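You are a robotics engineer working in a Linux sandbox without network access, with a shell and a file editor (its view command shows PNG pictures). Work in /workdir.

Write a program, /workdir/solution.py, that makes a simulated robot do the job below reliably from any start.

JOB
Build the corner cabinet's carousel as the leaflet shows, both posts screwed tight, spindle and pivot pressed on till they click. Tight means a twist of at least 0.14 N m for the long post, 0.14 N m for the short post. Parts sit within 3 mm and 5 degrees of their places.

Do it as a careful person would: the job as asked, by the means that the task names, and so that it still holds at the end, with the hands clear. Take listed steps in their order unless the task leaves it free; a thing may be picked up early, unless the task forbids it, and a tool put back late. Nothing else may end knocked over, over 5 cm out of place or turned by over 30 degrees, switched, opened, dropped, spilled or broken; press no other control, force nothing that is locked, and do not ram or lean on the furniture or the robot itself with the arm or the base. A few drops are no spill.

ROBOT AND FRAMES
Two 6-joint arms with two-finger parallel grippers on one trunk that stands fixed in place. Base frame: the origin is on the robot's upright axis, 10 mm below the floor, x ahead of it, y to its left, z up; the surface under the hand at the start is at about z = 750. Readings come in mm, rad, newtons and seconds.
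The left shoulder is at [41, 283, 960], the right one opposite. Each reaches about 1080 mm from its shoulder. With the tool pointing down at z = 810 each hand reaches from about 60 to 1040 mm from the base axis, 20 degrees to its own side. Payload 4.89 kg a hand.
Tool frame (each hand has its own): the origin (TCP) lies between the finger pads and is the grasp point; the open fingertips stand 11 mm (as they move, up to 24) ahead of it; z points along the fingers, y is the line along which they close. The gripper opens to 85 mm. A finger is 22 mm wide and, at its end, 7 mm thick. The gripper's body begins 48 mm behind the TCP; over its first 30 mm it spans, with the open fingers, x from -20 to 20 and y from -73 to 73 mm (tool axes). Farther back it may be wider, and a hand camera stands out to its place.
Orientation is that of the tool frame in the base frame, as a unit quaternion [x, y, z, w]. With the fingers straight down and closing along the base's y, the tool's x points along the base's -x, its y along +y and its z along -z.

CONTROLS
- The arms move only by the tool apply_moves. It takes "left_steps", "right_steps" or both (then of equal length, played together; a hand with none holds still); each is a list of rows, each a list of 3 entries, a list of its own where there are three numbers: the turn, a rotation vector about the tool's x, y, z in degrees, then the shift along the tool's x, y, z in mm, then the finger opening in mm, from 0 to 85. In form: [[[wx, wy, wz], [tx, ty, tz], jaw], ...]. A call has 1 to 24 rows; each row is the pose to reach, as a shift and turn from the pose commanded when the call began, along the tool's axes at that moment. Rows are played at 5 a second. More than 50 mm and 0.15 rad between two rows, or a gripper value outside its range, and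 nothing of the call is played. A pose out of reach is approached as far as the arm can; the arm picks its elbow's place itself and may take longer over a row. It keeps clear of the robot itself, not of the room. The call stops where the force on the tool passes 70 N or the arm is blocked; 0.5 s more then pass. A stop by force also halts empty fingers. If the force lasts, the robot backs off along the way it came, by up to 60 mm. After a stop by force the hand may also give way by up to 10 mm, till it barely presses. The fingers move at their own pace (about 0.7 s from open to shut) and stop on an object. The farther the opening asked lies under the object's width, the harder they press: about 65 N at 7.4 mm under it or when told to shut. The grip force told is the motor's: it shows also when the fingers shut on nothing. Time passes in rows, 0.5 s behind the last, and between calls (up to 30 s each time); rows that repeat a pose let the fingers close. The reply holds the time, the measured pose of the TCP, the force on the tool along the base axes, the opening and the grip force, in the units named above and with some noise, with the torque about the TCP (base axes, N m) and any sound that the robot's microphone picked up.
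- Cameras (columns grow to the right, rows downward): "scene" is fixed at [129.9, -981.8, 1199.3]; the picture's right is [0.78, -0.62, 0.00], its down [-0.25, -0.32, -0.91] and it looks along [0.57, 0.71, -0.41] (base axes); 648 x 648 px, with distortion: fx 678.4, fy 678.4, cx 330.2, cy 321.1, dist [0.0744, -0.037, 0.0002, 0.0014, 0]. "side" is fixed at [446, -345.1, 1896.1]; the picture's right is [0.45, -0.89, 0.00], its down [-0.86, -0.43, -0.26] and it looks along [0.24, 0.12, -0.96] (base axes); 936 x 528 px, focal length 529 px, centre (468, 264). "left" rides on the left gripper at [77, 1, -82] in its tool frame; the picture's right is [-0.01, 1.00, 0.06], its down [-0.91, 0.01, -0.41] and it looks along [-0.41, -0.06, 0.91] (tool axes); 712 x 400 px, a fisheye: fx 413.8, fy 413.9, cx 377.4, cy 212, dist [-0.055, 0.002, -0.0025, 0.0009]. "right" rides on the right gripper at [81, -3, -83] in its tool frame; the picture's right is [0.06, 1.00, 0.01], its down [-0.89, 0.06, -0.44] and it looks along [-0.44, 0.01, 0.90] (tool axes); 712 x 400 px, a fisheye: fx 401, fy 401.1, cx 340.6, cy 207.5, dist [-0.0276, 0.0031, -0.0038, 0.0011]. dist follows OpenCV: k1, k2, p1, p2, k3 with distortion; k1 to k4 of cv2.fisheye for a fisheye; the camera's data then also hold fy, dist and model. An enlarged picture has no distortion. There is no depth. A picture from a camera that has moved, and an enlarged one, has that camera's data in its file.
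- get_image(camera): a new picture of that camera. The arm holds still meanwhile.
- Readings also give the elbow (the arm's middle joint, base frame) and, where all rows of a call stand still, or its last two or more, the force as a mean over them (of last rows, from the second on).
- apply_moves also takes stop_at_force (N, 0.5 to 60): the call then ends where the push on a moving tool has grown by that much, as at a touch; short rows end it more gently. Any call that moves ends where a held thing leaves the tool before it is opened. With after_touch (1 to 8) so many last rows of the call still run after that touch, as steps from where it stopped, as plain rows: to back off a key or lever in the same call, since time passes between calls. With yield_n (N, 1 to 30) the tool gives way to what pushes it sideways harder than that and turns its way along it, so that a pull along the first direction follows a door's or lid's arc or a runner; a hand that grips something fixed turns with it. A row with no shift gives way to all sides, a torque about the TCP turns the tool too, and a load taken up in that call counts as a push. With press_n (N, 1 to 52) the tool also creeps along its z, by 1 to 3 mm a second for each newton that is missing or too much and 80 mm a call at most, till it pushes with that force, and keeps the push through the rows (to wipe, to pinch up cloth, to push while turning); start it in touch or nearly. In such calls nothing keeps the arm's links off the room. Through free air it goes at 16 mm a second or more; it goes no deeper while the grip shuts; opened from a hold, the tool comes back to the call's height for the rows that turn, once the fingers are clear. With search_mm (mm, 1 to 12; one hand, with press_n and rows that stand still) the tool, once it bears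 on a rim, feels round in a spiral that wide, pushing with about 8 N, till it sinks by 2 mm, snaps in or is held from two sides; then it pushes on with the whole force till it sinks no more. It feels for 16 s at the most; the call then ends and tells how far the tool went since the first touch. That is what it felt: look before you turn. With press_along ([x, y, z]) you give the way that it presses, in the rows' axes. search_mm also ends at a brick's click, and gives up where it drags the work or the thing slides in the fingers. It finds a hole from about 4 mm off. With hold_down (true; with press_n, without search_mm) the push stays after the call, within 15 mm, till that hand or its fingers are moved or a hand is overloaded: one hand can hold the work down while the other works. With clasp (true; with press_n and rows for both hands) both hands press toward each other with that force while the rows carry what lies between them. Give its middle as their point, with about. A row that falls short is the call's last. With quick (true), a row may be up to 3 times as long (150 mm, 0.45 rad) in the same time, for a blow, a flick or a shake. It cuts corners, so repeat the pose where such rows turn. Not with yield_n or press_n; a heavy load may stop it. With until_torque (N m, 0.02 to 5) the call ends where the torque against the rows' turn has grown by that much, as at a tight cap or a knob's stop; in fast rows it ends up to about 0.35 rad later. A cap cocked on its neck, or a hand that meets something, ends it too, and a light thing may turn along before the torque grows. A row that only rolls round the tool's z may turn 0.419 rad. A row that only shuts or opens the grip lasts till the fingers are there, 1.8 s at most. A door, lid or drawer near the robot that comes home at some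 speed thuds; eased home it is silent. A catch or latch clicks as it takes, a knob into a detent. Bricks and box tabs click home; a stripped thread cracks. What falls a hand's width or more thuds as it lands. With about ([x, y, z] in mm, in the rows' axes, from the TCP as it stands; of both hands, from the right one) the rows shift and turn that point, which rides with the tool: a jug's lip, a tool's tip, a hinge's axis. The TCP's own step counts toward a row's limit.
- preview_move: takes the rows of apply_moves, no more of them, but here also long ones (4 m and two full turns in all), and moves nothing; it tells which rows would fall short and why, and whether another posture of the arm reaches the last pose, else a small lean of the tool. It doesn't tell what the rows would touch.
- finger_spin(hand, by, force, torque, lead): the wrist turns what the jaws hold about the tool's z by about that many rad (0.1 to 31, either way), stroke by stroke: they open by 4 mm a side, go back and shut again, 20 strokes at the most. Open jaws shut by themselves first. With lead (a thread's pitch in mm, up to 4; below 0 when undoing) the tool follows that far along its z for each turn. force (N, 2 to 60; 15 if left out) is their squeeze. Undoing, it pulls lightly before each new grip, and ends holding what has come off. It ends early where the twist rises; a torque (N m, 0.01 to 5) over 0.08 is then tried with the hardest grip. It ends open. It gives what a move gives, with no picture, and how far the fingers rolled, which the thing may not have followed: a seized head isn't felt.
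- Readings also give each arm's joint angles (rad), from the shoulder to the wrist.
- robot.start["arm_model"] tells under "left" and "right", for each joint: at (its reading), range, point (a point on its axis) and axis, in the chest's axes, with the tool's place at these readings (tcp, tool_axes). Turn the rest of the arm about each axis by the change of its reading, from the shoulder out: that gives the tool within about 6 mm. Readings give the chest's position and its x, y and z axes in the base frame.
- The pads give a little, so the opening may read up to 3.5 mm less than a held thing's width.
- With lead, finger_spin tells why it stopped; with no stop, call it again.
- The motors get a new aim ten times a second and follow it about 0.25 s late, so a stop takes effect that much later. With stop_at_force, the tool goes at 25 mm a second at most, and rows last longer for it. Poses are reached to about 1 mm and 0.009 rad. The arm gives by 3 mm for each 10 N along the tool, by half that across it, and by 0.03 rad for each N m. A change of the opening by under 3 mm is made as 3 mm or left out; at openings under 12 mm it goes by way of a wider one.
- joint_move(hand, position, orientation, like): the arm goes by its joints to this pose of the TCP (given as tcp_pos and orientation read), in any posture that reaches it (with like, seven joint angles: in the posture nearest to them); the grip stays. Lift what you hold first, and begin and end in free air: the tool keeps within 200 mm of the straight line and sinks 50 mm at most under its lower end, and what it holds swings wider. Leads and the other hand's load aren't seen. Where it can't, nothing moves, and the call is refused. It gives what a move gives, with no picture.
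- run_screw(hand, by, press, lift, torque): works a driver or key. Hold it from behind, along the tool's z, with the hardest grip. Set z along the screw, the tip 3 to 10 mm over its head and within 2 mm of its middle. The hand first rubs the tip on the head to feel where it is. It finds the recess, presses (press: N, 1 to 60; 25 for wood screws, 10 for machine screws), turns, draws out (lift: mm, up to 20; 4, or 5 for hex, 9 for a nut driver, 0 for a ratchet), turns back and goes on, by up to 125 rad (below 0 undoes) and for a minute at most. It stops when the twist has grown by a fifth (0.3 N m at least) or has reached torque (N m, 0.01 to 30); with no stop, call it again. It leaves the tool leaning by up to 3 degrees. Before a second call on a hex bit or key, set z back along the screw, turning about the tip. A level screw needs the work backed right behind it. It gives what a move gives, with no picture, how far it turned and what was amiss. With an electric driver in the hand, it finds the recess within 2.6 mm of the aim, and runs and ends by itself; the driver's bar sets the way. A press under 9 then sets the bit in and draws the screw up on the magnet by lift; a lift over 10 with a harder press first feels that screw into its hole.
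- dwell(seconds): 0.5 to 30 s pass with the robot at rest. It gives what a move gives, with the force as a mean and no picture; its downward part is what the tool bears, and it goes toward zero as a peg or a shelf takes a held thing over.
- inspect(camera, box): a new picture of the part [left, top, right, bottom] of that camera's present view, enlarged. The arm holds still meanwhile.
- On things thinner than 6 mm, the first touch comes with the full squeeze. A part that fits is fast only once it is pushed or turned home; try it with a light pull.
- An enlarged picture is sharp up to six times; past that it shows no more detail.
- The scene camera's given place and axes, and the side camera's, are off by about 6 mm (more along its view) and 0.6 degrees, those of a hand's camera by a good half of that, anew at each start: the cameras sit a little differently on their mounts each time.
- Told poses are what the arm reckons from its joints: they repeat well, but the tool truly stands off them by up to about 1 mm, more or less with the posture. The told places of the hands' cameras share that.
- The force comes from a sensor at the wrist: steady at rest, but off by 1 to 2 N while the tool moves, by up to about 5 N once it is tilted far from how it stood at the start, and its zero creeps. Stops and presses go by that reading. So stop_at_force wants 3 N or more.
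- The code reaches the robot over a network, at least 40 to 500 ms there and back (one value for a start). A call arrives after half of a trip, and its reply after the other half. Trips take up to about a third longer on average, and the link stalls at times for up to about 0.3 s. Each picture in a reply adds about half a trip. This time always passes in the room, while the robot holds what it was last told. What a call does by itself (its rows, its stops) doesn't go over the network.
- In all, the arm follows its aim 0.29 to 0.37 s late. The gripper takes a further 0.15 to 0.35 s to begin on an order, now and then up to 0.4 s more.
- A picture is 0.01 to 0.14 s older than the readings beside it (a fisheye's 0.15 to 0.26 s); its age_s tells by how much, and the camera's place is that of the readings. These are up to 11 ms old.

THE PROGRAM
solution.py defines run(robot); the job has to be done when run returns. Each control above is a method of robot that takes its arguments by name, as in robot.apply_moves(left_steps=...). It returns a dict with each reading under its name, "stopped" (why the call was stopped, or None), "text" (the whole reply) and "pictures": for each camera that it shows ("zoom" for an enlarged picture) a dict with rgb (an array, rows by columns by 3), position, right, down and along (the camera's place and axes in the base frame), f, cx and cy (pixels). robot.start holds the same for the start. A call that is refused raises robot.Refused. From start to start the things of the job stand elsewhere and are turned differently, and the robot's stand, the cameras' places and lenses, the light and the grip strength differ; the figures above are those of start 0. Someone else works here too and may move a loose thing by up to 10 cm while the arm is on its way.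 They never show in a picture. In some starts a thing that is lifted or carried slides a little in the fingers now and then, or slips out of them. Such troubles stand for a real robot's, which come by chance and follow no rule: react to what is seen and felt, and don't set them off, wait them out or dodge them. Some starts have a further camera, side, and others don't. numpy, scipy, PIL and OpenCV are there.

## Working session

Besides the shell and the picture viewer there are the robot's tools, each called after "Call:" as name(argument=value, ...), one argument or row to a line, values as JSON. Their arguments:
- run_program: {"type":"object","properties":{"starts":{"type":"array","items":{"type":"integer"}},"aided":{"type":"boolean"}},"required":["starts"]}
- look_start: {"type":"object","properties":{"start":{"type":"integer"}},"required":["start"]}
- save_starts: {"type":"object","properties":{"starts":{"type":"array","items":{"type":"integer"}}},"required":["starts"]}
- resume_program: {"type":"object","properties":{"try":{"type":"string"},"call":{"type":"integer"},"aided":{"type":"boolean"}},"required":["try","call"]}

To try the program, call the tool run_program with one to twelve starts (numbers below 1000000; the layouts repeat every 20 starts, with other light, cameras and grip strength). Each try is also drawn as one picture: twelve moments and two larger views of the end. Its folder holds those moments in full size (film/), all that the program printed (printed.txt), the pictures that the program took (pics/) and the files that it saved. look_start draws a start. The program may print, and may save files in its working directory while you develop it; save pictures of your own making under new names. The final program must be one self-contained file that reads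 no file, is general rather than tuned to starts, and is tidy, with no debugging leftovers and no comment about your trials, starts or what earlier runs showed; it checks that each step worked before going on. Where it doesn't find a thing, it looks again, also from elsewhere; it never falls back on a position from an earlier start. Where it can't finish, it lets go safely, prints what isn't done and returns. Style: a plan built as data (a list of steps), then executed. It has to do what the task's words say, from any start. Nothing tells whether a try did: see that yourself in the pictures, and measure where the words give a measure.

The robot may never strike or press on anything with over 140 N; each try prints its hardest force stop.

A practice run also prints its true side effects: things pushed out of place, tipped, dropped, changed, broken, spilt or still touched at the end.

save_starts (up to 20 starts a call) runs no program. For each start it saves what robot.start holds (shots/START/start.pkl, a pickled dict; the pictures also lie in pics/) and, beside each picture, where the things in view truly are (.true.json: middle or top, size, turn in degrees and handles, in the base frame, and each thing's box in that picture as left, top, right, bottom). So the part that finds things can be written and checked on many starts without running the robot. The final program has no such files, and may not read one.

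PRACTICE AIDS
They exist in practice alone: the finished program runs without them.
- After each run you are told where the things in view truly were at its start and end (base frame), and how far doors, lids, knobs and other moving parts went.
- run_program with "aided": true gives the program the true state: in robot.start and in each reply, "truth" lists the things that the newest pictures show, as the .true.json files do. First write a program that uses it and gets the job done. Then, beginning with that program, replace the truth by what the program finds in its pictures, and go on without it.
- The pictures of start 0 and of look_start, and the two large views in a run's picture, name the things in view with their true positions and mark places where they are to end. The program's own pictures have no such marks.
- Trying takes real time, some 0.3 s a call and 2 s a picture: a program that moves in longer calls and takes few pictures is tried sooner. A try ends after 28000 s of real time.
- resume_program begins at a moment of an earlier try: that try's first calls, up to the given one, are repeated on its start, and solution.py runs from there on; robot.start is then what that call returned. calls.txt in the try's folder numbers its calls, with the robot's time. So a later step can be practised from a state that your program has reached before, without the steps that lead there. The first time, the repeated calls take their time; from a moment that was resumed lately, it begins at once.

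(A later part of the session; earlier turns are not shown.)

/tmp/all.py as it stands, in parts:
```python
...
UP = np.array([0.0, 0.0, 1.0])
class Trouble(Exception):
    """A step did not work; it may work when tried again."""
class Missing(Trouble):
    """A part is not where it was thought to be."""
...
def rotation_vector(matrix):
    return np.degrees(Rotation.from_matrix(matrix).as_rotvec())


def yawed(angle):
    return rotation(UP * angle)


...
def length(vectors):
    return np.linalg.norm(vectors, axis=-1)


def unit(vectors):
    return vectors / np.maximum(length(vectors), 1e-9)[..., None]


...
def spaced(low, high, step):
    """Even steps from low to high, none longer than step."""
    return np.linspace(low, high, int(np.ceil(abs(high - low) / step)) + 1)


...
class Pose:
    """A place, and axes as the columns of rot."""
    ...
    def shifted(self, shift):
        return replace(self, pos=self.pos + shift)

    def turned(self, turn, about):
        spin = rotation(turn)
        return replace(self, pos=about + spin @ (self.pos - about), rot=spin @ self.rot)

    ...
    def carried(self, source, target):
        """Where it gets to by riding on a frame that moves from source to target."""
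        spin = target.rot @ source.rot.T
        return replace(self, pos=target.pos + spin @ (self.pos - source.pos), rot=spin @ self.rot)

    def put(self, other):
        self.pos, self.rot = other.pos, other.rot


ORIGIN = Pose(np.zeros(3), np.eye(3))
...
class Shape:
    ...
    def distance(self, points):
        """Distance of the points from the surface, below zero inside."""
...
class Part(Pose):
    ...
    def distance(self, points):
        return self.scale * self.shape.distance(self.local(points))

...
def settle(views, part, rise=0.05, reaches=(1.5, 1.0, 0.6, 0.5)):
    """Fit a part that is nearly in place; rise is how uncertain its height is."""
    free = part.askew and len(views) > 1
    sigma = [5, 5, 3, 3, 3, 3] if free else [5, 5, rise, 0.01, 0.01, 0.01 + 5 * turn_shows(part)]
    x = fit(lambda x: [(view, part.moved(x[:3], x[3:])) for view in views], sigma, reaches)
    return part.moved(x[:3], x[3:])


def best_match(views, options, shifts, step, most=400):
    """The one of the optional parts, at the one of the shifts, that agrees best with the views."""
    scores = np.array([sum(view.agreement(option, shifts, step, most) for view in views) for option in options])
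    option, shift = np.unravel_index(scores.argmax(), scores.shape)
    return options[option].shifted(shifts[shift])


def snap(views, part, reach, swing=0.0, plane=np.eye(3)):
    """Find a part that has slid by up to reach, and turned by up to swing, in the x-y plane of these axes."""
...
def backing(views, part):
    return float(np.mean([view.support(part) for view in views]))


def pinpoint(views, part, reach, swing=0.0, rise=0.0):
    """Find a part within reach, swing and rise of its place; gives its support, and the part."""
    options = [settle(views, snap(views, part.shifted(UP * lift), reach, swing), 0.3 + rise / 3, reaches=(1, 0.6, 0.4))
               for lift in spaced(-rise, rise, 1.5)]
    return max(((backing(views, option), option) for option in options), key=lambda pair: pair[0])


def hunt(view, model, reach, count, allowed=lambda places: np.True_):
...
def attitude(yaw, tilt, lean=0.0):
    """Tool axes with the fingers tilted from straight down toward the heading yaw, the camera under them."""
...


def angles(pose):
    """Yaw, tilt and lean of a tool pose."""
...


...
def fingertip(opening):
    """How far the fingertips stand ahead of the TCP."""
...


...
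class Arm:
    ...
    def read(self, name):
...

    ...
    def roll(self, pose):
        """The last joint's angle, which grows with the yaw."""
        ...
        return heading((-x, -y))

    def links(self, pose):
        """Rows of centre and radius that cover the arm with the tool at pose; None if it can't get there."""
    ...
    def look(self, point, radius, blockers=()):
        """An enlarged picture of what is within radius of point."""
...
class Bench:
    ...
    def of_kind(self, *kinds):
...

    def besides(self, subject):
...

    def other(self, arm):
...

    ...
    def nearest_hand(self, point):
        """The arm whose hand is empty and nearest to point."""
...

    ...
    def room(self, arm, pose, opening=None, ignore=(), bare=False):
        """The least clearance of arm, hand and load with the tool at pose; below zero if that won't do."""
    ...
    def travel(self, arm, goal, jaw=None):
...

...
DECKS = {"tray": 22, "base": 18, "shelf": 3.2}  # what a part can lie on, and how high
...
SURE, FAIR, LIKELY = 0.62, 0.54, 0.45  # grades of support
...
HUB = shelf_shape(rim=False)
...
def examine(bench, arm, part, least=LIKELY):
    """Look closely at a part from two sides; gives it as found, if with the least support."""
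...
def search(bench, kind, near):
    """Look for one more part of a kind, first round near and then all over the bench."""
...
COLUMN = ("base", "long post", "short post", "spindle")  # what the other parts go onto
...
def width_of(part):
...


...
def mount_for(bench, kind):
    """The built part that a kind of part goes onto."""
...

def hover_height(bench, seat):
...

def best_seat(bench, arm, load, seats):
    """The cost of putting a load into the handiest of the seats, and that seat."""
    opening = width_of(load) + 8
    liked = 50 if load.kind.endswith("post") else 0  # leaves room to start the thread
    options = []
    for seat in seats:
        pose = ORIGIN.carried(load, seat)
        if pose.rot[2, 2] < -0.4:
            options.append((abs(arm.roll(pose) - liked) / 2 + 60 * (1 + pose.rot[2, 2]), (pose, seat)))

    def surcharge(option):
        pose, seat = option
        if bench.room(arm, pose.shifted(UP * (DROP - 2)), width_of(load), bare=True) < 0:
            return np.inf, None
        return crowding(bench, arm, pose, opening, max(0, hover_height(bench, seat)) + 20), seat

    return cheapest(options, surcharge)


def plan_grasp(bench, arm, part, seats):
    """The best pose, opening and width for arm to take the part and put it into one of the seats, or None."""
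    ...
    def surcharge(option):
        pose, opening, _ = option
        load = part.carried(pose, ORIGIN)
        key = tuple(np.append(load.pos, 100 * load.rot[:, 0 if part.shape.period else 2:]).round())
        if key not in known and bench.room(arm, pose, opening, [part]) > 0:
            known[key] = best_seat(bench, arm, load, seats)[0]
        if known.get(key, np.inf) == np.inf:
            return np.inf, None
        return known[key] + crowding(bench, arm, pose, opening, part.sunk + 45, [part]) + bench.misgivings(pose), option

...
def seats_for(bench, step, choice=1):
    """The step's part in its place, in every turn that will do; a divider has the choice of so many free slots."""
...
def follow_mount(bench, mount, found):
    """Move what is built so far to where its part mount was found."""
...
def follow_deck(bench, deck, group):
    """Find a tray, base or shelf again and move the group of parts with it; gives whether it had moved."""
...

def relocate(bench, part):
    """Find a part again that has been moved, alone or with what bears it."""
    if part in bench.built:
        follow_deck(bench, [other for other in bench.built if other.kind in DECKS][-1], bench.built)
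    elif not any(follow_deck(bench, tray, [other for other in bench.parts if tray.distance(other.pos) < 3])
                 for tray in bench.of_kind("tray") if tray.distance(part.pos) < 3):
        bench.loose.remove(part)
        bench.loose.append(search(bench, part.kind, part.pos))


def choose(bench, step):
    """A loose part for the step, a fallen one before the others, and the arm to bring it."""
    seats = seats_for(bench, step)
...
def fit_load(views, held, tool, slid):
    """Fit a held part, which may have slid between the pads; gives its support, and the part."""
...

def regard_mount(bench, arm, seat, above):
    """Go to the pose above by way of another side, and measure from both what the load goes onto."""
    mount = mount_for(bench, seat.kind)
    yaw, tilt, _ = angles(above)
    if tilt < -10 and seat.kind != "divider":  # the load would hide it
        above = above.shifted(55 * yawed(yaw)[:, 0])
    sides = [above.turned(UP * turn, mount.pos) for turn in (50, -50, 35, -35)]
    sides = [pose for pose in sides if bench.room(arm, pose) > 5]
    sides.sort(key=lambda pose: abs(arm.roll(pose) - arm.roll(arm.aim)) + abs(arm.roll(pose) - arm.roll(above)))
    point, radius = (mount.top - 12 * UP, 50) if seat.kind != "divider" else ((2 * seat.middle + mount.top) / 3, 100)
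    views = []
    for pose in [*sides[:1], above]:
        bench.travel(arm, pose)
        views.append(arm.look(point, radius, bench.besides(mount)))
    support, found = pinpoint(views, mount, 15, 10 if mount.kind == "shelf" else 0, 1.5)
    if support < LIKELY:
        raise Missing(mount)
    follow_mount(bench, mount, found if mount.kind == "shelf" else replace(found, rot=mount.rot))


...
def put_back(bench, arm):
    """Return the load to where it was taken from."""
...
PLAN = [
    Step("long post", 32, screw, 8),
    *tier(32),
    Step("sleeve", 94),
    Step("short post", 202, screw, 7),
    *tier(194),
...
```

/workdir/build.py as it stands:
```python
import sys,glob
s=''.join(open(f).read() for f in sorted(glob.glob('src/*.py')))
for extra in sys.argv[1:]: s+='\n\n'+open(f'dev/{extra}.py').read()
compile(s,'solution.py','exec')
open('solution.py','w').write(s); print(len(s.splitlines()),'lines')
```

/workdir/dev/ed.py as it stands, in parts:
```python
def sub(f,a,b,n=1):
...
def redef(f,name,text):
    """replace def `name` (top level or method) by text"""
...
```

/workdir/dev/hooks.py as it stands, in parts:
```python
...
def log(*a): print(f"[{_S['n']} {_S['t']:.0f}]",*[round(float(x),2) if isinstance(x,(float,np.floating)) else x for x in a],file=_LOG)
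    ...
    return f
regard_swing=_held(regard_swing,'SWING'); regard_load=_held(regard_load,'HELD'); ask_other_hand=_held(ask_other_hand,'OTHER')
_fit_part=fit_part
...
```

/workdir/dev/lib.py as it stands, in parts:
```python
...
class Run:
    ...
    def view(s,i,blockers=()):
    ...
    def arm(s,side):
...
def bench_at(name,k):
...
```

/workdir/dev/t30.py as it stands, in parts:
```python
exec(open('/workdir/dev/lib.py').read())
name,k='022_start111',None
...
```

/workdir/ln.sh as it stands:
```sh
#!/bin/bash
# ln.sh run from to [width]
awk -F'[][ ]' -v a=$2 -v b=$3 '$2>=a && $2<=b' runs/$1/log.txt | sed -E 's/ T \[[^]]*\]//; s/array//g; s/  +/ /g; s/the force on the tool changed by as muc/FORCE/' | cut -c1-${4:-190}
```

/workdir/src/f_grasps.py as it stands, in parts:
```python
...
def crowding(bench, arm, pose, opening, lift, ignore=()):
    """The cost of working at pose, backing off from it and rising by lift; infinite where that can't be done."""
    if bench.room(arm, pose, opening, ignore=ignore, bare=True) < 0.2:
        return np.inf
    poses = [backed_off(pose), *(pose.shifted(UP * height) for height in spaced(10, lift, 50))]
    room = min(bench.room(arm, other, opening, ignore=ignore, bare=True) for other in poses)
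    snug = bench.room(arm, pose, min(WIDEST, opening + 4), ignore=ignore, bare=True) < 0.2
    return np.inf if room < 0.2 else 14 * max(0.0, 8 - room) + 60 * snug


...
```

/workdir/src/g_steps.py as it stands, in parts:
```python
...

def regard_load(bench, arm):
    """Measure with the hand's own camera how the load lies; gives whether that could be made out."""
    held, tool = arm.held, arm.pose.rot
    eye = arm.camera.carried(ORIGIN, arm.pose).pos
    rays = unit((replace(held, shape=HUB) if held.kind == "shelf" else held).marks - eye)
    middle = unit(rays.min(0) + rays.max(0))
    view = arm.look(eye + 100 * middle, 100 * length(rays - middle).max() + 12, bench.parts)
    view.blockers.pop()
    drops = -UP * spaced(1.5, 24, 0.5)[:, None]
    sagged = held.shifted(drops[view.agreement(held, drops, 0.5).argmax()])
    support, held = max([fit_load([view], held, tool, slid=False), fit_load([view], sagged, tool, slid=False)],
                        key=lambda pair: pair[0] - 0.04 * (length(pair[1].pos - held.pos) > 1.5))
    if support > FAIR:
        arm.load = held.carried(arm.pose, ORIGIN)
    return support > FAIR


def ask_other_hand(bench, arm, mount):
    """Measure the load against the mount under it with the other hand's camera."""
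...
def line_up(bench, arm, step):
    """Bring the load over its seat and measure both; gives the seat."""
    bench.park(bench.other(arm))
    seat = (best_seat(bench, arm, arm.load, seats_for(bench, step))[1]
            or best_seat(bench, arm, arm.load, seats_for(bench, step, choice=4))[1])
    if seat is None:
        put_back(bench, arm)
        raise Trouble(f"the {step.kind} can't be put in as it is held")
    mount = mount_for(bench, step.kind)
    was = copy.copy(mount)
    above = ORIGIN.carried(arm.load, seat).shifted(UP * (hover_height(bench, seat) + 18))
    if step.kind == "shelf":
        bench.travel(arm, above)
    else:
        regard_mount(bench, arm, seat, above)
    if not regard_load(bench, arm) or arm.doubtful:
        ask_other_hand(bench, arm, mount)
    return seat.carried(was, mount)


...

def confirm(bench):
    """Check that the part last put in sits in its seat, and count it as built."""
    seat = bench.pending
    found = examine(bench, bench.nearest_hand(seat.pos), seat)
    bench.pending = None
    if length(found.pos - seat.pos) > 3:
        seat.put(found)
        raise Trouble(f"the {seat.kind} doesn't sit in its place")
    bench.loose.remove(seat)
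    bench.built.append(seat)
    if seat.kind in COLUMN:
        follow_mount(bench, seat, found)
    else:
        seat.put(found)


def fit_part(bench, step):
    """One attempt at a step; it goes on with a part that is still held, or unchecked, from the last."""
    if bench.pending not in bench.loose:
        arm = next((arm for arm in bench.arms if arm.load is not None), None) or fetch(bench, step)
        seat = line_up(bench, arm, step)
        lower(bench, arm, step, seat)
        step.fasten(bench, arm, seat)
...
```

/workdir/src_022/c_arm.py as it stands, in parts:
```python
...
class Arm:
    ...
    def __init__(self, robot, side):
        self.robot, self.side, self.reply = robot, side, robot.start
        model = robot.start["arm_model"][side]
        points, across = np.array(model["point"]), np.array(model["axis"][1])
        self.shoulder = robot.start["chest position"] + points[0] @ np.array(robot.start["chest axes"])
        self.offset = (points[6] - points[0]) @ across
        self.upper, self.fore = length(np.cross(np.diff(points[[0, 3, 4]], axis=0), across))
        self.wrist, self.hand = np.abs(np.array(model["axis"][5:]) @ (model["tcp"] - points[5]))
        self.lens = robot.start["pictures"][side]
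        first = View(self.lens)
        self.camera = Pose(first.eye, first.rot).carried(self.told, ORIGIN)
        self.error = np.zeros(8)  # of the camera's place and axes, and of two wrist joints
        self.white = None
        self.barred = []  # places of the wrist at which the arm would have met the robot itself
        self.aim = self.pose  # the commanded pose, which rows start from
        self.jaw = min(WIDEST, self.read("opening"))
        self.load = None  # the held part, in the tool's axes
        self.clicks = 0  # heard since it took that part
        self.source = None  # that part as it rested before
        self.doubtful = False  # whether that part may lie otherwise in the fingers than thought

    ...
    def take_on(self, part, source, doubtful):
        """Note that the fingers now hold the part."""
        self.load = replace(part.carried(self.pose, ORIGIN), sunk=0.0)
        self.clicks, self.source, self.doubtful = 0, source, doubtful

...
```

```bash
cd /workdir && python3 - <<'EOF'
exec(open('dev/ed.py').read())
redef('b','pinpoint','''
def pinpoint(views, part, reach, swing=0.0, rise=0.0):
    """Find a part within reach, swing and rise of its place; gives its support, and the part."""
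    guesses = [snap(views, part.shifted(UP * lift), reach, swing) for lift in spaced(-rise, rise, 1.5)]
    options = [settle(views, guess, 0.3 + rise / 3, reaches=(1, 0.6, 0.4)) for guess in [*guesses, part]]
    return max(((backing(views, option), option) for option in options), key=lambda pair: pair[0])
''')
sub('f','def best_seat(bench, arm, load, seats):','def best_seat(bench, arm, load, seats, ignore=()):')
sub('f','width_of(load), bare=True) < 0','width_of(load), ignore, bare=True) < 0')
sub('f','max(0, hover_height(bench, seat)) + 20), seat','max(0, hover_height(bench, seat)) + 20, ignore), seat')
sub('f','best_seat(bench, arm, load, seats)[0]','best_seat(bench, arm, load, seats, [part])[0]')
redef('g','relocate','''
def relocate(bench, part):
    """Find a part again that has been moved, alone or with what bears it."""
    if part in bench.built or part is bench.pending:
        bearers = [([other for other in bench.built if other.kind in DECKS][-1], {*bench.built, part})]
    else:
        bearers = [(tray, [other for other in bench.parts if tray.distance(other.pos) < 3])
                   for tray in bench.of_kind("tray") if tray.distance(part.pos) < 3]
    if not any(follow_deck(bench, *bearer) for bearer in bearers) and part in bench.loose:
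        bench.loose.remove(part)
        bench.loose.append(search(bench, part.kind, part.pos))
''')
redef('g','regard_mount','''
def regard_mount(bench, arm, seat, above):
    """Go to the pose above by way of another side, and measure from both what the load goes onto."""
    mount = mount_for(bench, seat.kind)
    yaw, tilt, _ = angles(above)
    shift = 55 * yawed(yaw)[:, 0] * (tilt < -10 and seat.kind != "divider")  # else the load would hide the mount
    poses = [above.shifted(shift).turned(UP * turn, mount.pos) for turn in (0, 50, -50, 35, -35)]
    last, *sides = [pose for pose in poses if bench.room(arm, pose) > (0 if pose is poses[0] else 5)] or [above]
    sides.sort(key=lambda pose: abs(arm.roll(pose) - arm.roll(arm.aim)) + abs(arm.roll(pose) - arm.roll(last)))
    point, radius = (mount.top - 12 * UP, 50) if seat.kind != "divider" else ((2 * seat.middle + mount.top) / 3, 100)
    views = []
    for pose in [*sides[:1], last]:
        bench.travel(arm, pose)
        views.append(arm.look(point, radius, bench.besides(mount)))
    support, found = pinpoint(views, mount, 15, 10 if mount.kind == "shelf" else 0, 1.5)
    if support < LIKELY:
        raise Missing(mount)
    follow_mount(bench, mount, found if mount.kind == "shelf" else replace(found, rot=mount.rot))
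''')
EOF
cat > /tmp/t32.py <<'EOF'
exec(open('/workdir/dev/lib.py').read())
b=bench_at('024_start123',17); a=b.arms[1]
sp=b.of_kind('spindle')[0]; r=Run('024_start123'); sp.put([p for p in r.parts if p.kind=='spindle'][0]); sp.sunk=0
seats=seats_for(b,PLAN[17]); g=plan_grasp(b,a,sp,seats); b.loose.remove(sp); a.load=sp.carried(g[0],ORIGIN)
seat=best_seat(b,a,a.load,seats)[1]
above = ORIGIN.carried(a.load, seat).shifted(UP * (hover_height(b, seat) + 18)); yaw,tilt,_=angles(above); print(above.pos,angles(above),a.roll(above),b.room(a,above))
for t in (0,50,-50,35,-35,20,-20):
    p=above.shifted(55*yawed(yaw)[:,0]).turned(UP*t,seat.pos); print(t,p.pos,angles(p),a.roll(p),b.room(a,p))
for s in seats:
    p=ORIGIN.carried(a.load,s); print(angles(p).round(),round(a.roll(p)),best_seat(b,a,a.load,[s])[0])
EOF
python3 /tmp/t32.py
```

```text
[ 631.4  -170.08 1088.66] [-10.9 -45.   -0. ] -12.400707220252276 33.50616050180226
0 [ 685.41 -180.49 1088.66] [-10.9 -45.   -0. ] -11.548928610839923 -inf
50 [ 670.97 -123.   1088.66] [ 39.1 -45.   -0. ] 14.1664355190702 -inf
-50 [ 650.65 -228.49 1088.66] [-60.9 -45.   -0. ] -43.17960997084694 40.0
35 [ 680.56 -138.59 1088.66] [ 24.1 -45.   -0. ] 6.2581587014719 -inf
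-35 [ 665.35 -217.58 1088.66] [-45.9 -45.   -0. ] -32.08044119935676 40.0
20 [ 685.79 -156.14 1088.66] [  9.1 -45.   -0. ] -1.3354629222337793 -inf
-20 [ 676.72 -203.24 1088.66] [-30.9 -45.   -0. ] -22.61592799911155 40.0
[124. -45.   0.] 97 65.98744060133643
[139. -45.   0.] 118 76.77927191959404
[154. -45.   0.] 138 86.80522167283237
[169. -45.   0.] 156 95.65063550404341
[-176.  -45.    0.] 172 inf
[-161.  -45.    0.] -172 inf
[-146.  -45.    0.] -156 95.61434888115056
[-131.  -45.    0.] -138 86.47431948544559
[-116.  -45.   -0.] -117 76.14529562312529
[-101.  -45.   -0.] -95 65.22240545400318
[-86. -45.  -0.] -75 54.9419272019762
[-71. -45.  -0.] -57 46.19247038196036
[-56. -45.  -0.] -43 39.0573669230809
[-41. -45.  -0.] -31 33.19418462602389
[-26. -45.  -0.] -21 28.20812243967034
[-11. -45.  -0.] -12 23.774154714761707
[  4. -45.  -0.] -4 inf
[ 19. -45.  -0.] 4 inf
[ 34. -45.  -0.] 12 inf
[ 49. -45.  -0.] 21 28.207368566270997
[ 64. -45.   0.] 31 33.2863469910087
[ 79. -45.   0.] 43 39.295113992534
[ 94. -45.   0.] 58 46.6330135090515
[109. -45.   0.] 76 55.60095939973594
```

```bash
cd /workdir && python3 - <<'EOF'
exec(open('dev/ed.py').read())
redef('g','confirm','''
def confirm(bench):
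    """Check that the part last put in sits in its seat, and count it as built."""
    seat = bench.pending
    arm, mount = bench.nearest_hand(seat.pos), mount_for(bench, seat.kind)
    found = examine(bench, arm, seat)
    if length(found.pos - seat.pos) > 2.5:  # the loose base may have slid, or the shelf have turned
        was, slid = copy.copy(mount), mount.shifted((found.pos - seat.pos) * (1, 1, 0))
        follow_mount(bench, mount, examine(bench, arm, mount) if seat.kind == "divider" else slid)
        seat.put(seat.carried(was, mount))
        found = examine(bench, arm, seat)
    bench.pending = None
    if length(found.pos - seat.pos) > 3:
        seat.put(found)
        raise Trouble(f"the {seat.kind} doesn't sit in its place")
    bench.loose.remove(seat)
    bench.built.append(seat)
    if seat.kind in COLUMN:
        follow_mount(bench, seat, found)
    else:
        seat.put(found)
''')
sub('g','''    if seat is None:
        put_back(bench, arm)
''','''    arm.attempts += 1
    if seat is None or arm.attempts > 3:
        bench.failed.append(ORIGIN.carried(arm.load, arm.source))
        put_back(bench, arm)
''')
sub('c','''        self.source = None  # that part''','''        self.attempts = 0  # to put that part in
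        self.source = None  # that part''')
sub('c','self.clicks, self.source, self.doubtful = 0, source, doubtful','self.clicks, self.attempts, self.source, self.doubtful = 0, 0, source, doubtful')
sub('f','''    return np.inf if room < 0.2 else 14 * max(0.0, 8 - room) + 60 * snug
''','''    stretched = arm.links(poses[-1].shifted(40 * unit(pose.pos - arm.shoulder))) is None
    return np.inf if room < 0.2 else 14 * max(0.0, 8 - room) + 60 * snug + 20 * stretched
''')
EOF
python3 /tmp/t32.py | head -8; ./ln.sh 024_start124 478 520 150 | grep -E "HELD|OTHER|PIN|TROUBLE|FORCE" | head -30; ./ln.sh 024_start120 608 622 170 | grep -E "HELD|OTHER|PIN|TROUBLE|STOCK";  ./ln.sh 024_start124 606 622 170 | grep -E "HELD|OTHER|PIN|TROUBLE|STOCK"
```

```text
[ 630.15 -173.83 1088.66] [-25.9 -45.   -0. ] -21.26944305711449 33.50615577131113
0 [ 679.63 -197.85 1088.66] [-25.9 -45.   -0. ] -19.71894651956385 40.0
50 [ 680.56 -138.59 1088.66] [ 24.1 -45.   -0. ] 6.258160573292489 -inf
-50 [ 633.63 -235.23 1088.66] [-75.9 -45.   -0. ] -56.66673905619441 40.0
35 [ 685.79 -156.14 1088.66] [  9.1 -45.   -0. ] -1.3355510691992631 -inf
-35 [ 650.65 -228.49 1088.66] [-60.9 -45.   -0. ] -43.18006812781957 40.0
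20 [ 686.3  -174.43 1088.66] [ -5.9 -45.   -0. ] -8.949561630301654 -inf
-20 [ 665.35 -217.58 1088.66] [-45.9 -45.   -0. ] -32.08083698041515 40.0
[478 1300] l 20 {'stop_at_force': 8} [ 567.64 -59.3 1010.98] [-48.2 40. 0. ] F [-2.1 0.9 -3.2] o 44.5 54.1 FORCE 
[479 1300] HELD shelf [0.81, 0.68] d [ 0.3 -0.4 0.2] r [ 0.1 -0.1 0.1] err [ 0.3 -0.1 -1.6] yaw 0.0 tilt 3 
[481 1304] l 17 {'stop_at_force': 8} [ 567.84 -59.6 1007.18] [-47.6 39.8 0.1] F [-2.9 0. -4.4] o 44.5 54.2 FORCE 
[483 1308] l 17 {'stop_at_force': 8} [567.94 -59.4 987.78] [-48.1 39.8 0.1] F [-1.7 0.4 -3.9] o 44.5 54.2 FORCE 
[485 1311] l 14 {'stop_at_force': 8} [567.64 -59.6 988.28] [-48.1 39.7 0.1] F [-1.5 -0.3 -3.9] o 44.5 53.8 FORCE 
[487 1314] l 13 {'stop_at_force': 8} [567.74 -59.7 987.78] [-48.1 39.7 0.3] F [-1.1 0.5 -4.4] o 44.5 53.8 FORCE 
[488 1314] HELD shelf [0.72, 0.46] d [ 0.1 -0.3 -0.1] r [ 0.2 -0.3 -0.3] err [ 0.4 -0.7 -2. ] yaw -0.0 tilt 3 
[490 1318] l 14 {'stop_at_force': 8} [567.24 -59.4 989.88] [-47.4 39.9 -0.1] F [ 0.8 -2.6 -5.9] o 44.5 53.7 FORCE 
[492 1321] l 13 {'stop_at_force': 8} [567.74 -59.5 991.68] [-47.4 39.9 -0.5] F [-1.9 0.1 -5.2] o 44.5 54.6 FORCE 
[494 1324] l 14 {'stop_at_force': 8} [568.14 -59.3 991.17] [-47.3 39.9 -0.6] F [-5.3 0.2 -5. ] o 44.5 54.4 FORCE 
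[496 1328] l 13 {'stop_at_force': 8} [567.64 -59.4 988.98] [-47.4 39.9 -0.5] F [-1.1 -0.1 -5. ] o 44.5 54.3 FORCE 
[497 1328] HELD shelf [0.74, 0.43] d [0.1 0.1 0.5] r [-0. 0.1 -0. ] err [ 0.4 -0.4 -1.2] yaw 0.3 tilt 3 
[499 1332] l 15 {'stop_at_force': 8} [567.74 -59. 987.58] [-47.9 39.9 0. ] F [-1.3 -4.7 -5.1] o 44.5 54.3 FORCE 
[501 1335] l 14 {'stop_at_force': 8} [567.44 -59.1 988.08] [-47.9 40. 0.2] F [ 0.7 -2.2 -4.2] o 44.5 54.2 FORCE 
[503 1338] l 14 {'stop_at_force': 8} [566.94 -59.2 988.38] [-47.1 40. -0.4] F [ 2.6 -4.8 -5.1] o 44.5 54.5 FORCE 
[505 1341] l 15 {'stop_at_force': 8} [567.04 -59.1 988.68] [-47.6 40.1 -0.3] F [ 0.7 -1.7 -4.2] o 44.5 54.2 FORCE 
[506 1341] HELD shelf [0.79, 0.72] d [ 0.1 -0. -0.2] r [0. 0. 0.1] err [ 0.9 -0.1 -0.7] yaw 0.3 tilt 3 
[508 1346] TROUBLE the shelf doesn't go in
[510 1348] HELD shelf [0.8, 0.75] d [-0.1 -0.2 -0.1] r [-0.4 -0. -0. ] err [ 0.5 -0.1 -0.8] yaw 0.3 tilt 3 
[515 1365] PIN short post [0.57 0. ] [571. -66. 932.8] d [-1.3 -1.7 -0. ] r [-0. -0. 0.] 
[515 1365] OTHER shelf [0.82] d [-0.3 -0.8 0.4] r [-1.7 -1.4 -0.1] err [-0.2 -0.3 -0.5] yaw 0.2 tilt 3 
[610 1460] STOCK spindle [0.6] next 0.36 52s [(([ 672., -122., 840.]), 'up')]
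[614 1496] PIN spindle [0.07 0.56] [ 670.2 -130.5 820.6] d [ 5.9 -6. 3.6] r [ -1.4 1.7 -11.5] 
[614 1496] TROUBLE the spindle is not where it was
[619 1510] STOCK spindle [] next 0.43 54s []
[607 1636] PIN divider [0.91] [798.1 -6. 745.6] d [-0.1 0.2 -0.2] r [-0. 0. -0.] err [ 0.1 0. -1.1] yaw -0.4 tilt 0
[611 1645] TROUBLE the divider is not where it was
[616 1674] STOCK divider [0.77] next 0.00 1s [(([798., -6., 771.]), 'up')]
[620 1685] PIN divider [0.87 0.82] [797.9 -5.7 745.8] d [ 0.2 0.1 -0.1] r [-0. 0. 0.1] err [-0.1 0.3 -0.9] yaw -0.2 tilt 1
```

```bash
cd /workdir && ./ln.sh 024_start124 468 478 170 | grep -E "HELD|OTHER|PIN|TROUBLE|FORCE";  grep -E "STOCK spindle" runs/024_start12[0-9]/log.txt | cut -c6-170; grep -h -E "HELD.*SLID" runs/02[4]_*/log.txt runs/01[678]_*/log.txt | cut -c1-150
```

```text
[469 1274] PIN shelf [0.87] [561.2 267.7 742.1] d [0. 0.1 0. ] r [-0. 0. -0.] err [ 0.2 -0.3 -0.1] yaw 0.1 tilt 0
[475 1289] HELD shelf [0.6, 0.8] d [ 0.6 -0. -2. ] r [-0.2 0. 0.2] err [ 0. 0.5 -1.3] yaw 0.5 tilt 3 
[478 1300] l 20 {'stop_at_force': 8} [ 567.64 -59.3 1010.98] [-48.2 40. 0. ] F [-2.1 0.9 -3.2] o 44.5 54.1 FORCE 
024_start120/log.txt:[70 166] STOCK spindle [] next 0.39 26s []
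024_start120/log.txt:[610 1460] STOCK spindle [0.6] next 0.36 52s [(array([ 672., -122.,  840.]), 'up')]
024_start120/log.txt:[619 1510] STOCK spindle [] next 0.43 54s []
024_start120/log.txt:[624 1548] STOCK spindle [np.float64(0.52)] next 0.34 36s [(array([ 873., -530.,  779.]), 'up')]
024_start121/log.txt:[70 166] STOCK spindle [0.52] next 0.27 24s [(array([ 850., -407.,  742.]), 'LYING')]
024_start122/log.txt:[70 163] STOCK spindle [np.float64(0.48)] next 0.41 29s [(array([ 848., -408.,  768.]), 'up')]
024_start123/log.txt:[70 183] STOCK spindle [0.61] next 0.41 25s [(array([ 815., -442.,  748.]), 'LYING')]
024_start124/log.txt:[68 182] STOCK spindle [np.float64(0.53)] next 0.30 23s [(array([ 730., -500.,  771.]), 'up')]
024_start125/log.txt:[71 197] STOCK spindle [0.56] next 0.29 19s [(array([ 835., -299.,  745.]), 'LYING')]
024_start126/log.txt:[66 158] STOCK spindle [np.float64(0.65)] next 0.23 2s [(array([ 619., -608.,  768.]), 'up')]
024_start127/log.txt:[66 169] STOCK spindle [np.float64(0.5)] next 0.35 40s [(array([ 738., -559.,  768.]), 'up')]
024_start128/log.txt:[66 166] STOCK spindle [0.49] next 0.34 27s [(array([ 630., -662.,  754.]), 'LYING')]
024_start129/log.txt:[68 176] STOCK spindle [np.float64(0.62)] next 0.31 29s [(array([ 701., -668.,  772.]), 'up')]
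[263 647] HELD divider [0.7, 0.85] d [-0.   0.1 -9.5] r [-0.  -0.   0.1] err [ 1.8  0.6 -3.1] yaw 0.2 tilt 0 SLID
[191 475] HELD shelf [0.14, 0.65] d [ -0.3  -0.3 -18.8] r [0.2 0.1 0.6] err [-2.4  0.6  0.7] yaw 0.6 tilt 0 SLID
[272 658] HELD divider [0.83, 0.9] d [-0.   0.5 -2.5] r [ 0.2  0.  -0. ] err [-0.7  0.1 -0.5] yaw 0.5 tilt 1 SLID
[449 1172] HELD shelf [0.6, 0.65] d [ 0.6 -0.5 -5.4] r [ 0.1 -0.3  0.1] err [ 0.  -0.5 -0.4] yaw 0.4 tilt 2 SLID
[636 1724] HELD divider [0.71, 0.84] d [-0.2  0.1 -6.1] r [ 0.1  0.1 -0. ] err [ 0.1 -0.4  0.5] yaw 0.4 tilt 1 SLID
[235 631] HELD divider [0.83, 0.9] d [-0.5 -0.2 -3.9] r [ 0.  -0.   0.2] err [-1.4  0.  -4.4] yaw 0.3 tilt 0 SLID
[208 502] HELD shelf [0.49, 0.88] d [ 0.3 -0.8 -3.9] r [-0.1 -0.2 -0.2] err [ 0.  -1.4 -0.4] yaw -0.1 tilt 0 SLID
[310 764] HELD divider [0.85, 0.91] d [-0.   0.2 -2.6] r [-0. -0.  0.] err [-1.  -0.3 -1. ] yaw 0.0 tilt 0 SLID
[566 1381] HELD divider [0.88, 0.93] d [ 0.1 -0.1 -3.1] r [-0.   0.   0.2] err [-0.3 -1.3 -0.5] yaw 0.1 tilt 0 SLID
[82 206] HELD long post [0.52, 0.69] d [ 0.4 -1.1 -3.8] r [-0.3 -0.2 -0. ]  SLID
[499 1138] HELD divider [0.82, 0.91] d [-0.6  0.2 -4. ] r [ 0.1  0.3 -0.5] err [-1.2 -0.6 -1.3] yaw -0.8 tilt 0 SLID
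[449 1168] HELD shelf [0.52, 0.66] d [ 0.   0.  -6.3] r [ 0.1 -0.1  0.2] err [ 0.2  0.2 -0.7] yaw -0.3 tilt 1 SLID
[635 1653] HELD pivot [0.3, 0.81] d [-0.  -0.4 -3. ] r [ 0.2 -0.5  0. ]  SLID
[216 552] HELD divider [0.66, 0.72] d [ 0.1  0.1 -7. ] r [ 0.2 -0.2 -0.3]  SLID
[260 645] HELD divider [0.77, 0.81] d [ 0.2 -0.  -4.4] r [ 0.2 -0.  -0.3]  SLID
[491 1253] HELD divider [0.81, 0.85] d [ 0.6  0.2 -5.6] r [ 0.  -0.3  0.1]  SLID
[555 1312] HELD divider [0.74, 0.84] d [-0.1  0.2 -3.1] r [ 0.  -0.   0.5]  SLID
[590 1547] HELD shelf [0.37, 0.89] d [-0.  -0.4 -6.7] r [-0.1  0.1 -0. ]  SLID
[642 1679] HELD divider [0.73, 0.94] d [ -0.3   0.1 -11.5] r [ 0.3  0.1 -0.1]  SLID
[86 223] HELD long post [0.51, 0.6, 0.66] d [16.4  5.7 -6. ] r [ 1.6 -4.3 -0. ]  SLID
[555 1439] HELD divider [0.7, 0.78] d [ 0.3  0.1 -5. ] r [-0.1  0.  -0.3] err [ 0.2 -1.1 -1.5] yaw 0.1 tilt 0 SLID
[178 430] HELD shelf [0.47, 0.9] d [ 0.4 -0.1 -4.8] r [-0.1 -0.2  0.1] err [ 0.4 -0.  -0.1] yaw 0.2 tilt 1 SLID
[229 554] HELD divider [0.78, 0.84] d [ 0.3 -0.5 -4. ] r [-0.1 -0.   0.5] err [ 0.1 -0.4 -1.5] yaw 1.2 tilt 0 SLID
```

```bash
cd /workdir && for d in runs/024_* runs/018_*; do awk '/GRASP/{g=1} /HELD shelf/{if(g)print; g=0}' $d/log.txt; done | sed -E 's/^\[[0-9 ]*\] HELD shelf //; s/  +/ /g' | cut -c1-110
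```

```text
[0.9, 0.61] d [0. 0.1 0.5] r [-0.2 0. -0.1] err [ 0.1 -0.4 0.2] yaw 0.2 tilt 0 
[0.83, 0.83] d [ 0.3 -0.6 -0.9] r [ 0. -0.2 -0. ] err [-0.3 0.7 -0.6] yaw -0.0 tilt 0 
[0.14, 0.65] d [ -0.3 -0.3 -18.8] r [0.2 0.1 0.6] err [-2.4 0.6 0.7] yaw 0.6 tilt 0 SLID
[0.89, 0.78] d [-0.5 0.1 -0. ] r [ 0.2 -0.2 -0.2] err [-0.4 -0.3 -0. ] yaw -0.8 tilt 0 
[0.86, 0.48] d [ 0.2 -0.7 0.6] r [-0.1 0. -0.4] err [-0.2 -1. 0.4] yaw 0.1 tilt 0 
[0.85, 0.72] d [-0.1 0.4 0.1] r [-0. -0.3 0.1] err [-0. -0. -0.] yaw 0.1 tilt 1 
[0.6, 0.65] d [ 0.6 -0.5 -5.4] r [ 0.1 -0.3 0.1] err [ 0. -0.5 -0.4] yaw 0.4 tilt 2 SLID
[0.48, 0.65] d [ 0.4 0.3 -1.8] r [-0.2 -0.2 0.2] err [-0.2 -0.6 -1.1] yaw 0.4 tilt 3 
[0.6, 0.8] d [ 0.6 -0. -2. ] r [-0.2 0. 0.2] err [ 0. 0.5 -1.3] yaw 0.5 tilt 3 
[0.63, 0.66] d [0.3 0.3 0.2] r [-0.3 -0.3 0. ] err [-0.5 -0.1 0.7] yaw -0.0 tilt 1 
[0.66, 0.78] d [ 0.7 -0.2 -1.2] r [-0.1 -0.4 -0.2] err [ 0.6 0.3 -0.2] yaw 0.0 tilt 1 
[0.64, 0.72] d [ 0.2 -0.3 -1.3] r [-0.1 -0.1 -0.1] err [-0.6 -0.3 -0.5] yaw -0.1 tilt 3 
[0.57, 0.69] d [-0.1 -0.4 -2.4] r [ 0.2 -0.2 -0.1] err [ 0.1 -0.6 -1.1] yaw 0.1 tilt 3 
[0.88, 0.67] d [-0.6 -0.3 0.3] r [-0. -0. 0.] err [-0.3 -0.5 0.6] yaw 0.2 tilt 0 
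[0.86, 0.79] d [-0.4 -0.1 -0.1] r [-0.1 0.1 0.1] err [-0.5 1. 0.5] yaw 0.2 tilt 0 
[0.49, 0.88] d [ 0.3 -0.8 -3.9] r [-0.1 -0.2 -0.2] err [ 0. -1.4 -0.4] yaw -0.1 tilt 0 SLID
[0.76, 0.69] d [ 0.5 -0.1 -0.5] r [-0.2 -0.2 0.2] err [-0.7 0.4 -0.3] yaw 0.1 tilt 1 
[0.5, 0.71] d [-0. -0.3 -2. ] r [ 0. -0.1 0.2] err [ 0.5 0.2 -1.5] yaw 0.5 tilt 2 
[0.57, 0.65] d [ 1.1 0.2 -1.6] r [ 0. -0. 0.1] err [-0.2 -0.2 -1.3] yaw -0.2 tilt 2 
[0.88, 0.83] d [-0.2 -0. -0.4] r [ 0.2 0. -0.2] err [-0.1 0.2 -0.5] yaw -0.5 tilt 0 
[0.91, 0.65] d [0.4 0.1 0.2] r [ 0.1 -0. -0.2] err [-0.1 0.1 -0.3] yaw -0.3 tilt 0 
[0.89, 0.55] d [-0.7 -0.1 0.3] r [-0. -0.2 -0.1] err [-0.1 0.2 -0.1] yaw 0.1 tilt 0 
[0.87, 0.62] d [-0.8 0.5 0. ] r [-0.1 0. -0.7] err [0. 0.6 0.3] yaw -0.2 tilt 0 
[0.88, 0.67] d [-0.3 0.4 -0.2] r [-0.1 -0.2 0.1] err [-0.6 -0.2 -0.3] yaw 0.4 tilt 1 
[0.89, 0.78] d [-0.1 -0.5 -0. ] r [ 0. -0.2 -0.1] err [-0.2 0.7 -0.4] yaw 0.3 tilt 0 
[0.47, 0.9] d [ 0.4 -0.1 -4.8] r [-0.1 -0.2 0.1] err [ 0.4 -0. -0.1] yaw 0.2 tilt 1 SLID
[0.64, 0.71] d [ 0.3 -0.4 -1.4] r [-0. 0. -0.1] err [-0.6 0.4 -1.7] yaw 0.6 tilt 3 
```

```bash
cd /workdir && cat > dev/t33.py <<'EOF'
exec(open('/workdir/dev/lib.py').read())
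import re
def nums(s): return np.array([float(x) for x in s.split()])
def cases(pattern,kind):
    for d in sorted(glob.glob('/workdir/runs/'+pattern)):
        r=Run(os.path.basename(d)); L=open(d+'/log.txt').read().split('\n'); g=False
        for i,l in enumerate(L):
            if 'GRASP' in l: g=i
            if f'HELD {kind}' in l and g:
                j=next(j for j in range(g,i) if f'PIN {kind}' in L[j]); g=False
                n=int(l[1:].split()[0]); n0=int(L[j][1:].split()[0])
                m=re.search(r'\] +[lr] \d+ +\[([^]]*)\] \[([^]]*)\]',L[j+2]); grip=Pose(nums(m[1]),attitude(*nums(m[2])))
                iv=[k for k,x in enumerate(r.meta) if x['n']==n][0]; i0=[k for k,x in enumerate(r.meta) if x['n']==n0][0]
                pos=nums(re.findall(r'\[([^]]*)\]',L[j])[2])
                k=int(re.findall(r'STEP (\d+)','\n'.join(L[:i]))[-1]); b=bench_at(os.path.basename(d),k)
                p=min([p for p in b.loose if p.kind==kind],key=lambda p:length(p.pos-pos))
                V=[r.view(x) for x in (i0-2,i0-1)]; p=pinpoint(V,p,3,2)[1]
                tool=Pose(*r.meta[iv]['pose']); v=r.view(iv)
                yield d[-12:],v,p.carried(grip,tool),tool,l
if __name__=='__main__':
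  C=[]
  for name,v,held,tool,l in itertools.chain(cases('024*','shelf'),cases('018*','shelf')):
    C.append((name,v,held,tool,l))
    contact=tool.pos+(fingertip(48)-13)*tool.rot[:,2]; out=[]
    drops=-UP*spaced(0,24,0.5)[:,None]
    for t in (-4.5,-3,-1.5,0,1.5,3,4.5):
        o=best_match([v],[held.turned(t*tool.rot[:,1],contact)],drops,0.5); s,p=fit_load([v],o,tool.rot,False)
        out.append('%.2f/%.0f'%(s,(p.pos-held.pos)[2]))
    print(name,*out,l.split('tilt')[1])
EOF
python3 dev/t33.py
```

```text
024_start120 0.56/-0 0.62/0 0.79/0 0.91/0 0.79/0 0.77/-1 0.72/-1  0 
024_start120 0.44/-2 0.54/-1 0.77/-1 0.86/-1 0.69/-1 0.63/-1 0.56/-2  0 
024_start121 0.42/-17 0.41/-18 0.38/-18 0.65/-19 0.63/-19 0.42/-20 0.38/-20  0 SLID
024_start122 0.52/1 0.53/-1 0.78/-0 0.89/0 0.77/-0 0.71/-2 0.70/-2  0 
024_start122 0.45/0 0.53/-0 0.51/-2 0.87/1 0.67/0 0.65/-1 0.60/-1  0 
024_start123 0.54/-0 0.72/1 0.87/-0 0.87/0 0.76/-1 0.74/-1 0.71/-2  1 
024_start123 0.63/-4 0.83/-5 0.81/-5 0.59/-1 0.59/-1 0.55/-7 0.53/-7  2 SLID
024_start124 0.64/-1 0.88/-1 0.85/-1 0.66/-2 0.55/-2 0.51/-3 0.47/-4  3 
024_start124 0.74/-1 0.89/-1 0.79/-1 0.77/-2 0.72/-2 0.61/-3 0.46/-4  3 
024_start125 0.61/0 0.64/-0 0.80/-1 0.65/-1 0.63/-2 0.57/-3 0.57/-3  1 
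024_start125 0.50/-1 0.65/-0 0.67/-2 0.78/-1 0.68/-2 0.59/-2 0.45/-3  1 
024_start126 0.69/-0 0.91/-1 0.76/-1 0.72/-1 0.70/-2 0.60/-3 0.54/-3  3 
024_start126 0.84/-1 0.89/-1 0.72/-2 0.69/-2 0.67/-3 0.61/-3 0.52/-4  3 
024_start127 0.47/-1 0.57/-0 0.69/-0 0.86/0 0.85/0 0.70/-0 0.63/-1  0 
024_start127 0.46/-1 0.60/-1 0.81/-0 0.86/0 0.77/-1 0.72/-1 0.62/-1  0 
024_start128 0.65/-2 0.72/-3 0.83/-4 0.88/-4 0.72/-4 0.68/-5 0.63/-6  0 SLID
024_start128 0.70/0 0.69/0 0.85/-0 0.73/-1 0.73/-2 0.66/-2 0.56/-3  1 
024_start129 0.65/-1 0.91/-1 0.87/-1 0.72/-2 0.70/-3 0.67/-3 0.58/-4  2 
024_start129 0.69/0 0.83/-1 0.72/-1 0.67/-1 0.67/-2 0.62/-2 0.38/-3  2 
/018_start40 0.51/-1 0.63/0 0.76/-1 0.88/-1 0.71/-1 0.72/-1 0.59/-2  0 
/018_start40 0.53/-1 0.56/-0 0.80/0 0.90/0 0.80/-0 0.73/-0 0.66/-1  0 
/018_start43 0.40/-0 0.53/-0 0.77/0 0.88/0 0.70/-0 0.69/-1 0.64/-2  0 
/018_start43 0.41/-0 0.52/1 0.67/-0 0.87/-0 0.69/-1 0.67/-1 0.63/-2  0 
/018_start47 0.57/1 0.69/0 0.82/-0 0.88/-0 0.71/-1 0.66/-2 0.64/-2  1 
/018_start47 0.44/-1 0.73/1 0.76/-0 0.92/-0 0.74/-1 0.72/-1 0.70/-2  0 
/018_start63 0.61/-4 0.71/-4 0.86/-5 0.90/-5 0.69/-6 0.59/-6 0.53/-7  1 SLID
/018_start63 0.67/0 0.85/-1 0.87/-0 0.72/-1 0.68/-2 0.63/-3 0.57/-3  3 
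```

```bash
cd /workdir && python3 - <<'EOF'
exec(open('dev/ed.py').read())
redef('g','regard_load','''
def regard_load(bench, arm):
    """Measure with the hand's own camera how the load lies; gives whether that could be made out well."""
    held, tool = arm.held, arm.pose
    eye = arm.camera.carried(ORIGIN, tool).pos
    rays = unit((replace(held, shape=HUB) if held.kind == "shelf" else held).marks - eye)
    middle = unit(rays.min(0) + rays.max(0))
    view = arm.look(eye + 100 * middle, 100 * length(rays - middle).max() + 12, bench.parts)
    view.blockers.pop()
    tips = spaced(-6, 3, 1) if held.kind == "shelf" else [0]  # a shelf tips round the pads as it is lifted
    guesses = [held.turned(tip * tool.rot[:, 1], tool.pos) for tip in tips]
    guesses += [best_match([view], [guess], -UP * spaced(1.5, 24, 0.5)[:, None], 0.5) for guess in guesses]
    support, found = max((fit_load([view], guess, tool.rot, slid=False) for guess in guesses),
                         key=lambda pair: pair[0] - 0.02 * min(2, length(pair[1].marks - held.marks).mean()))
    if support > FAIR:
        arm.load = found.carried(tool, ORIGIN)
    return support > FAIR and length(found.pos - held.pos) < 12
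''')
EOF
cat > /tmp/t34.py <<'EOF'
__name__='x'
exec(open('/workdir/dev/t33.py').read())
for name,view,held,tool,l in cases('024*','shelf'):
    t=time.time()
    tips = spaced(-6, 3, 1)
    guesses = [held.turned(tip * tool.rot[:, 1], tool.pos) for tip in tips]
    guesses += [best_match([view], [guess], -UP * spaced(1.5, 24, 0.5)[:, None], 0.5) for guess in guesses]
    support, found = max((fit_load([view], guess, tool.rot, slid=False) for guess in guesses),
                         key=lambda pair: pair[0] - 0.02 * min(2, length(pair[1].marks - held.marks).mean()))
    print(name,'%.2f'%support,(found.pos-held.pos).round(1),(rotation_vector(found.rot@held.rot.T)@tool.rot).round(1),l.split('tilt')[1],'%.1fs'%(time.time()-t))
EOF
python3 /tmp/t34.py
```

```text
024_start120 0.91 [0.  0.1 0.5] [ 0.2 -0.1 -0. ]  0  1.0s
024_start120 0.86 [ 0.3 -0.4 -0.9] [ 0.1 -0.4  0.1]  0  1.0s
024_start121 0.66 [ -0.6  -0.2 -18.6] [-0.5  0.7 -0.4]  0 SLID 1.0s
024_start122 0.89 [-0.5  0.1  0.1] [-0.1 -0.1  0.3]  0  0.9s
024_start122 0.87 [ 0.2 -0.6  0.5] [0.3 0.1 0.3]  0  1.0s
024_start123 0.88 [0.1 0.3 0. ] [-0.2 -0.7  0.1]  1  0.9s
024_start123 0.84 [ 1.5 -0.7 -4.8] [-0.1 -2.5  0. ]  2 SLID 1.0s
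024_start124 0.87 [ 1.2  1.1 -1.1] [-0.  -2.7 -0. ]  3  0.9s
024_start124 0.88 [ 1.4 -0.9 -0.9] [-0.1 -3.1 -0.2]  3  0.9s
024_start125 0.81 [ 0.4  0.  -0.9] [-0.  -1.2 -0. ]  1  0.9s
024_start125 0.83 [ 0.8 -0.1 -0.6] [ 0.  -0.9  0.2]  1  1.0s
024_start126 0.91 [ 1.  -1.2 -0.8] [-0.1 -2.9  0.3]  3  0.9s
024_start126 0.89 [ 0.7 -1.6 -1.3] [-0.2 -3.6  0.4]  3  1.0s
024_start127 0.86 [-0.4 -0.4  0.2] [-0.1 -0.1 -0. ]  0  0.9s
024_start127 0.86 [-0.4 -0.2  0. ] [ 0.1 -0.  -0.1]  0  0.9s
024_start128 0.90 [ 0.4 -0.6 -3.7] [ 0.1 -0.5  0.1]  0 SLID 0.9s
024_start128 0.87 [ 0.9 -0.5 -0.4] [-0.3 -1.5 -0.1]  1  0.9s
024_start129 0.90 [ 0.4 -1.2 -1.5] [-0.2 -2.3  0.1]  2  0.9s
024_start129 0.83 [ 1.3 -0.7 -0.6] [ 0.  -2.2 -0.1]  2  0.9s
```

```bash
cd /workdir && awk 'length>120' src/*.py; python3 build.py hooks
```

```text
2165 lines
```

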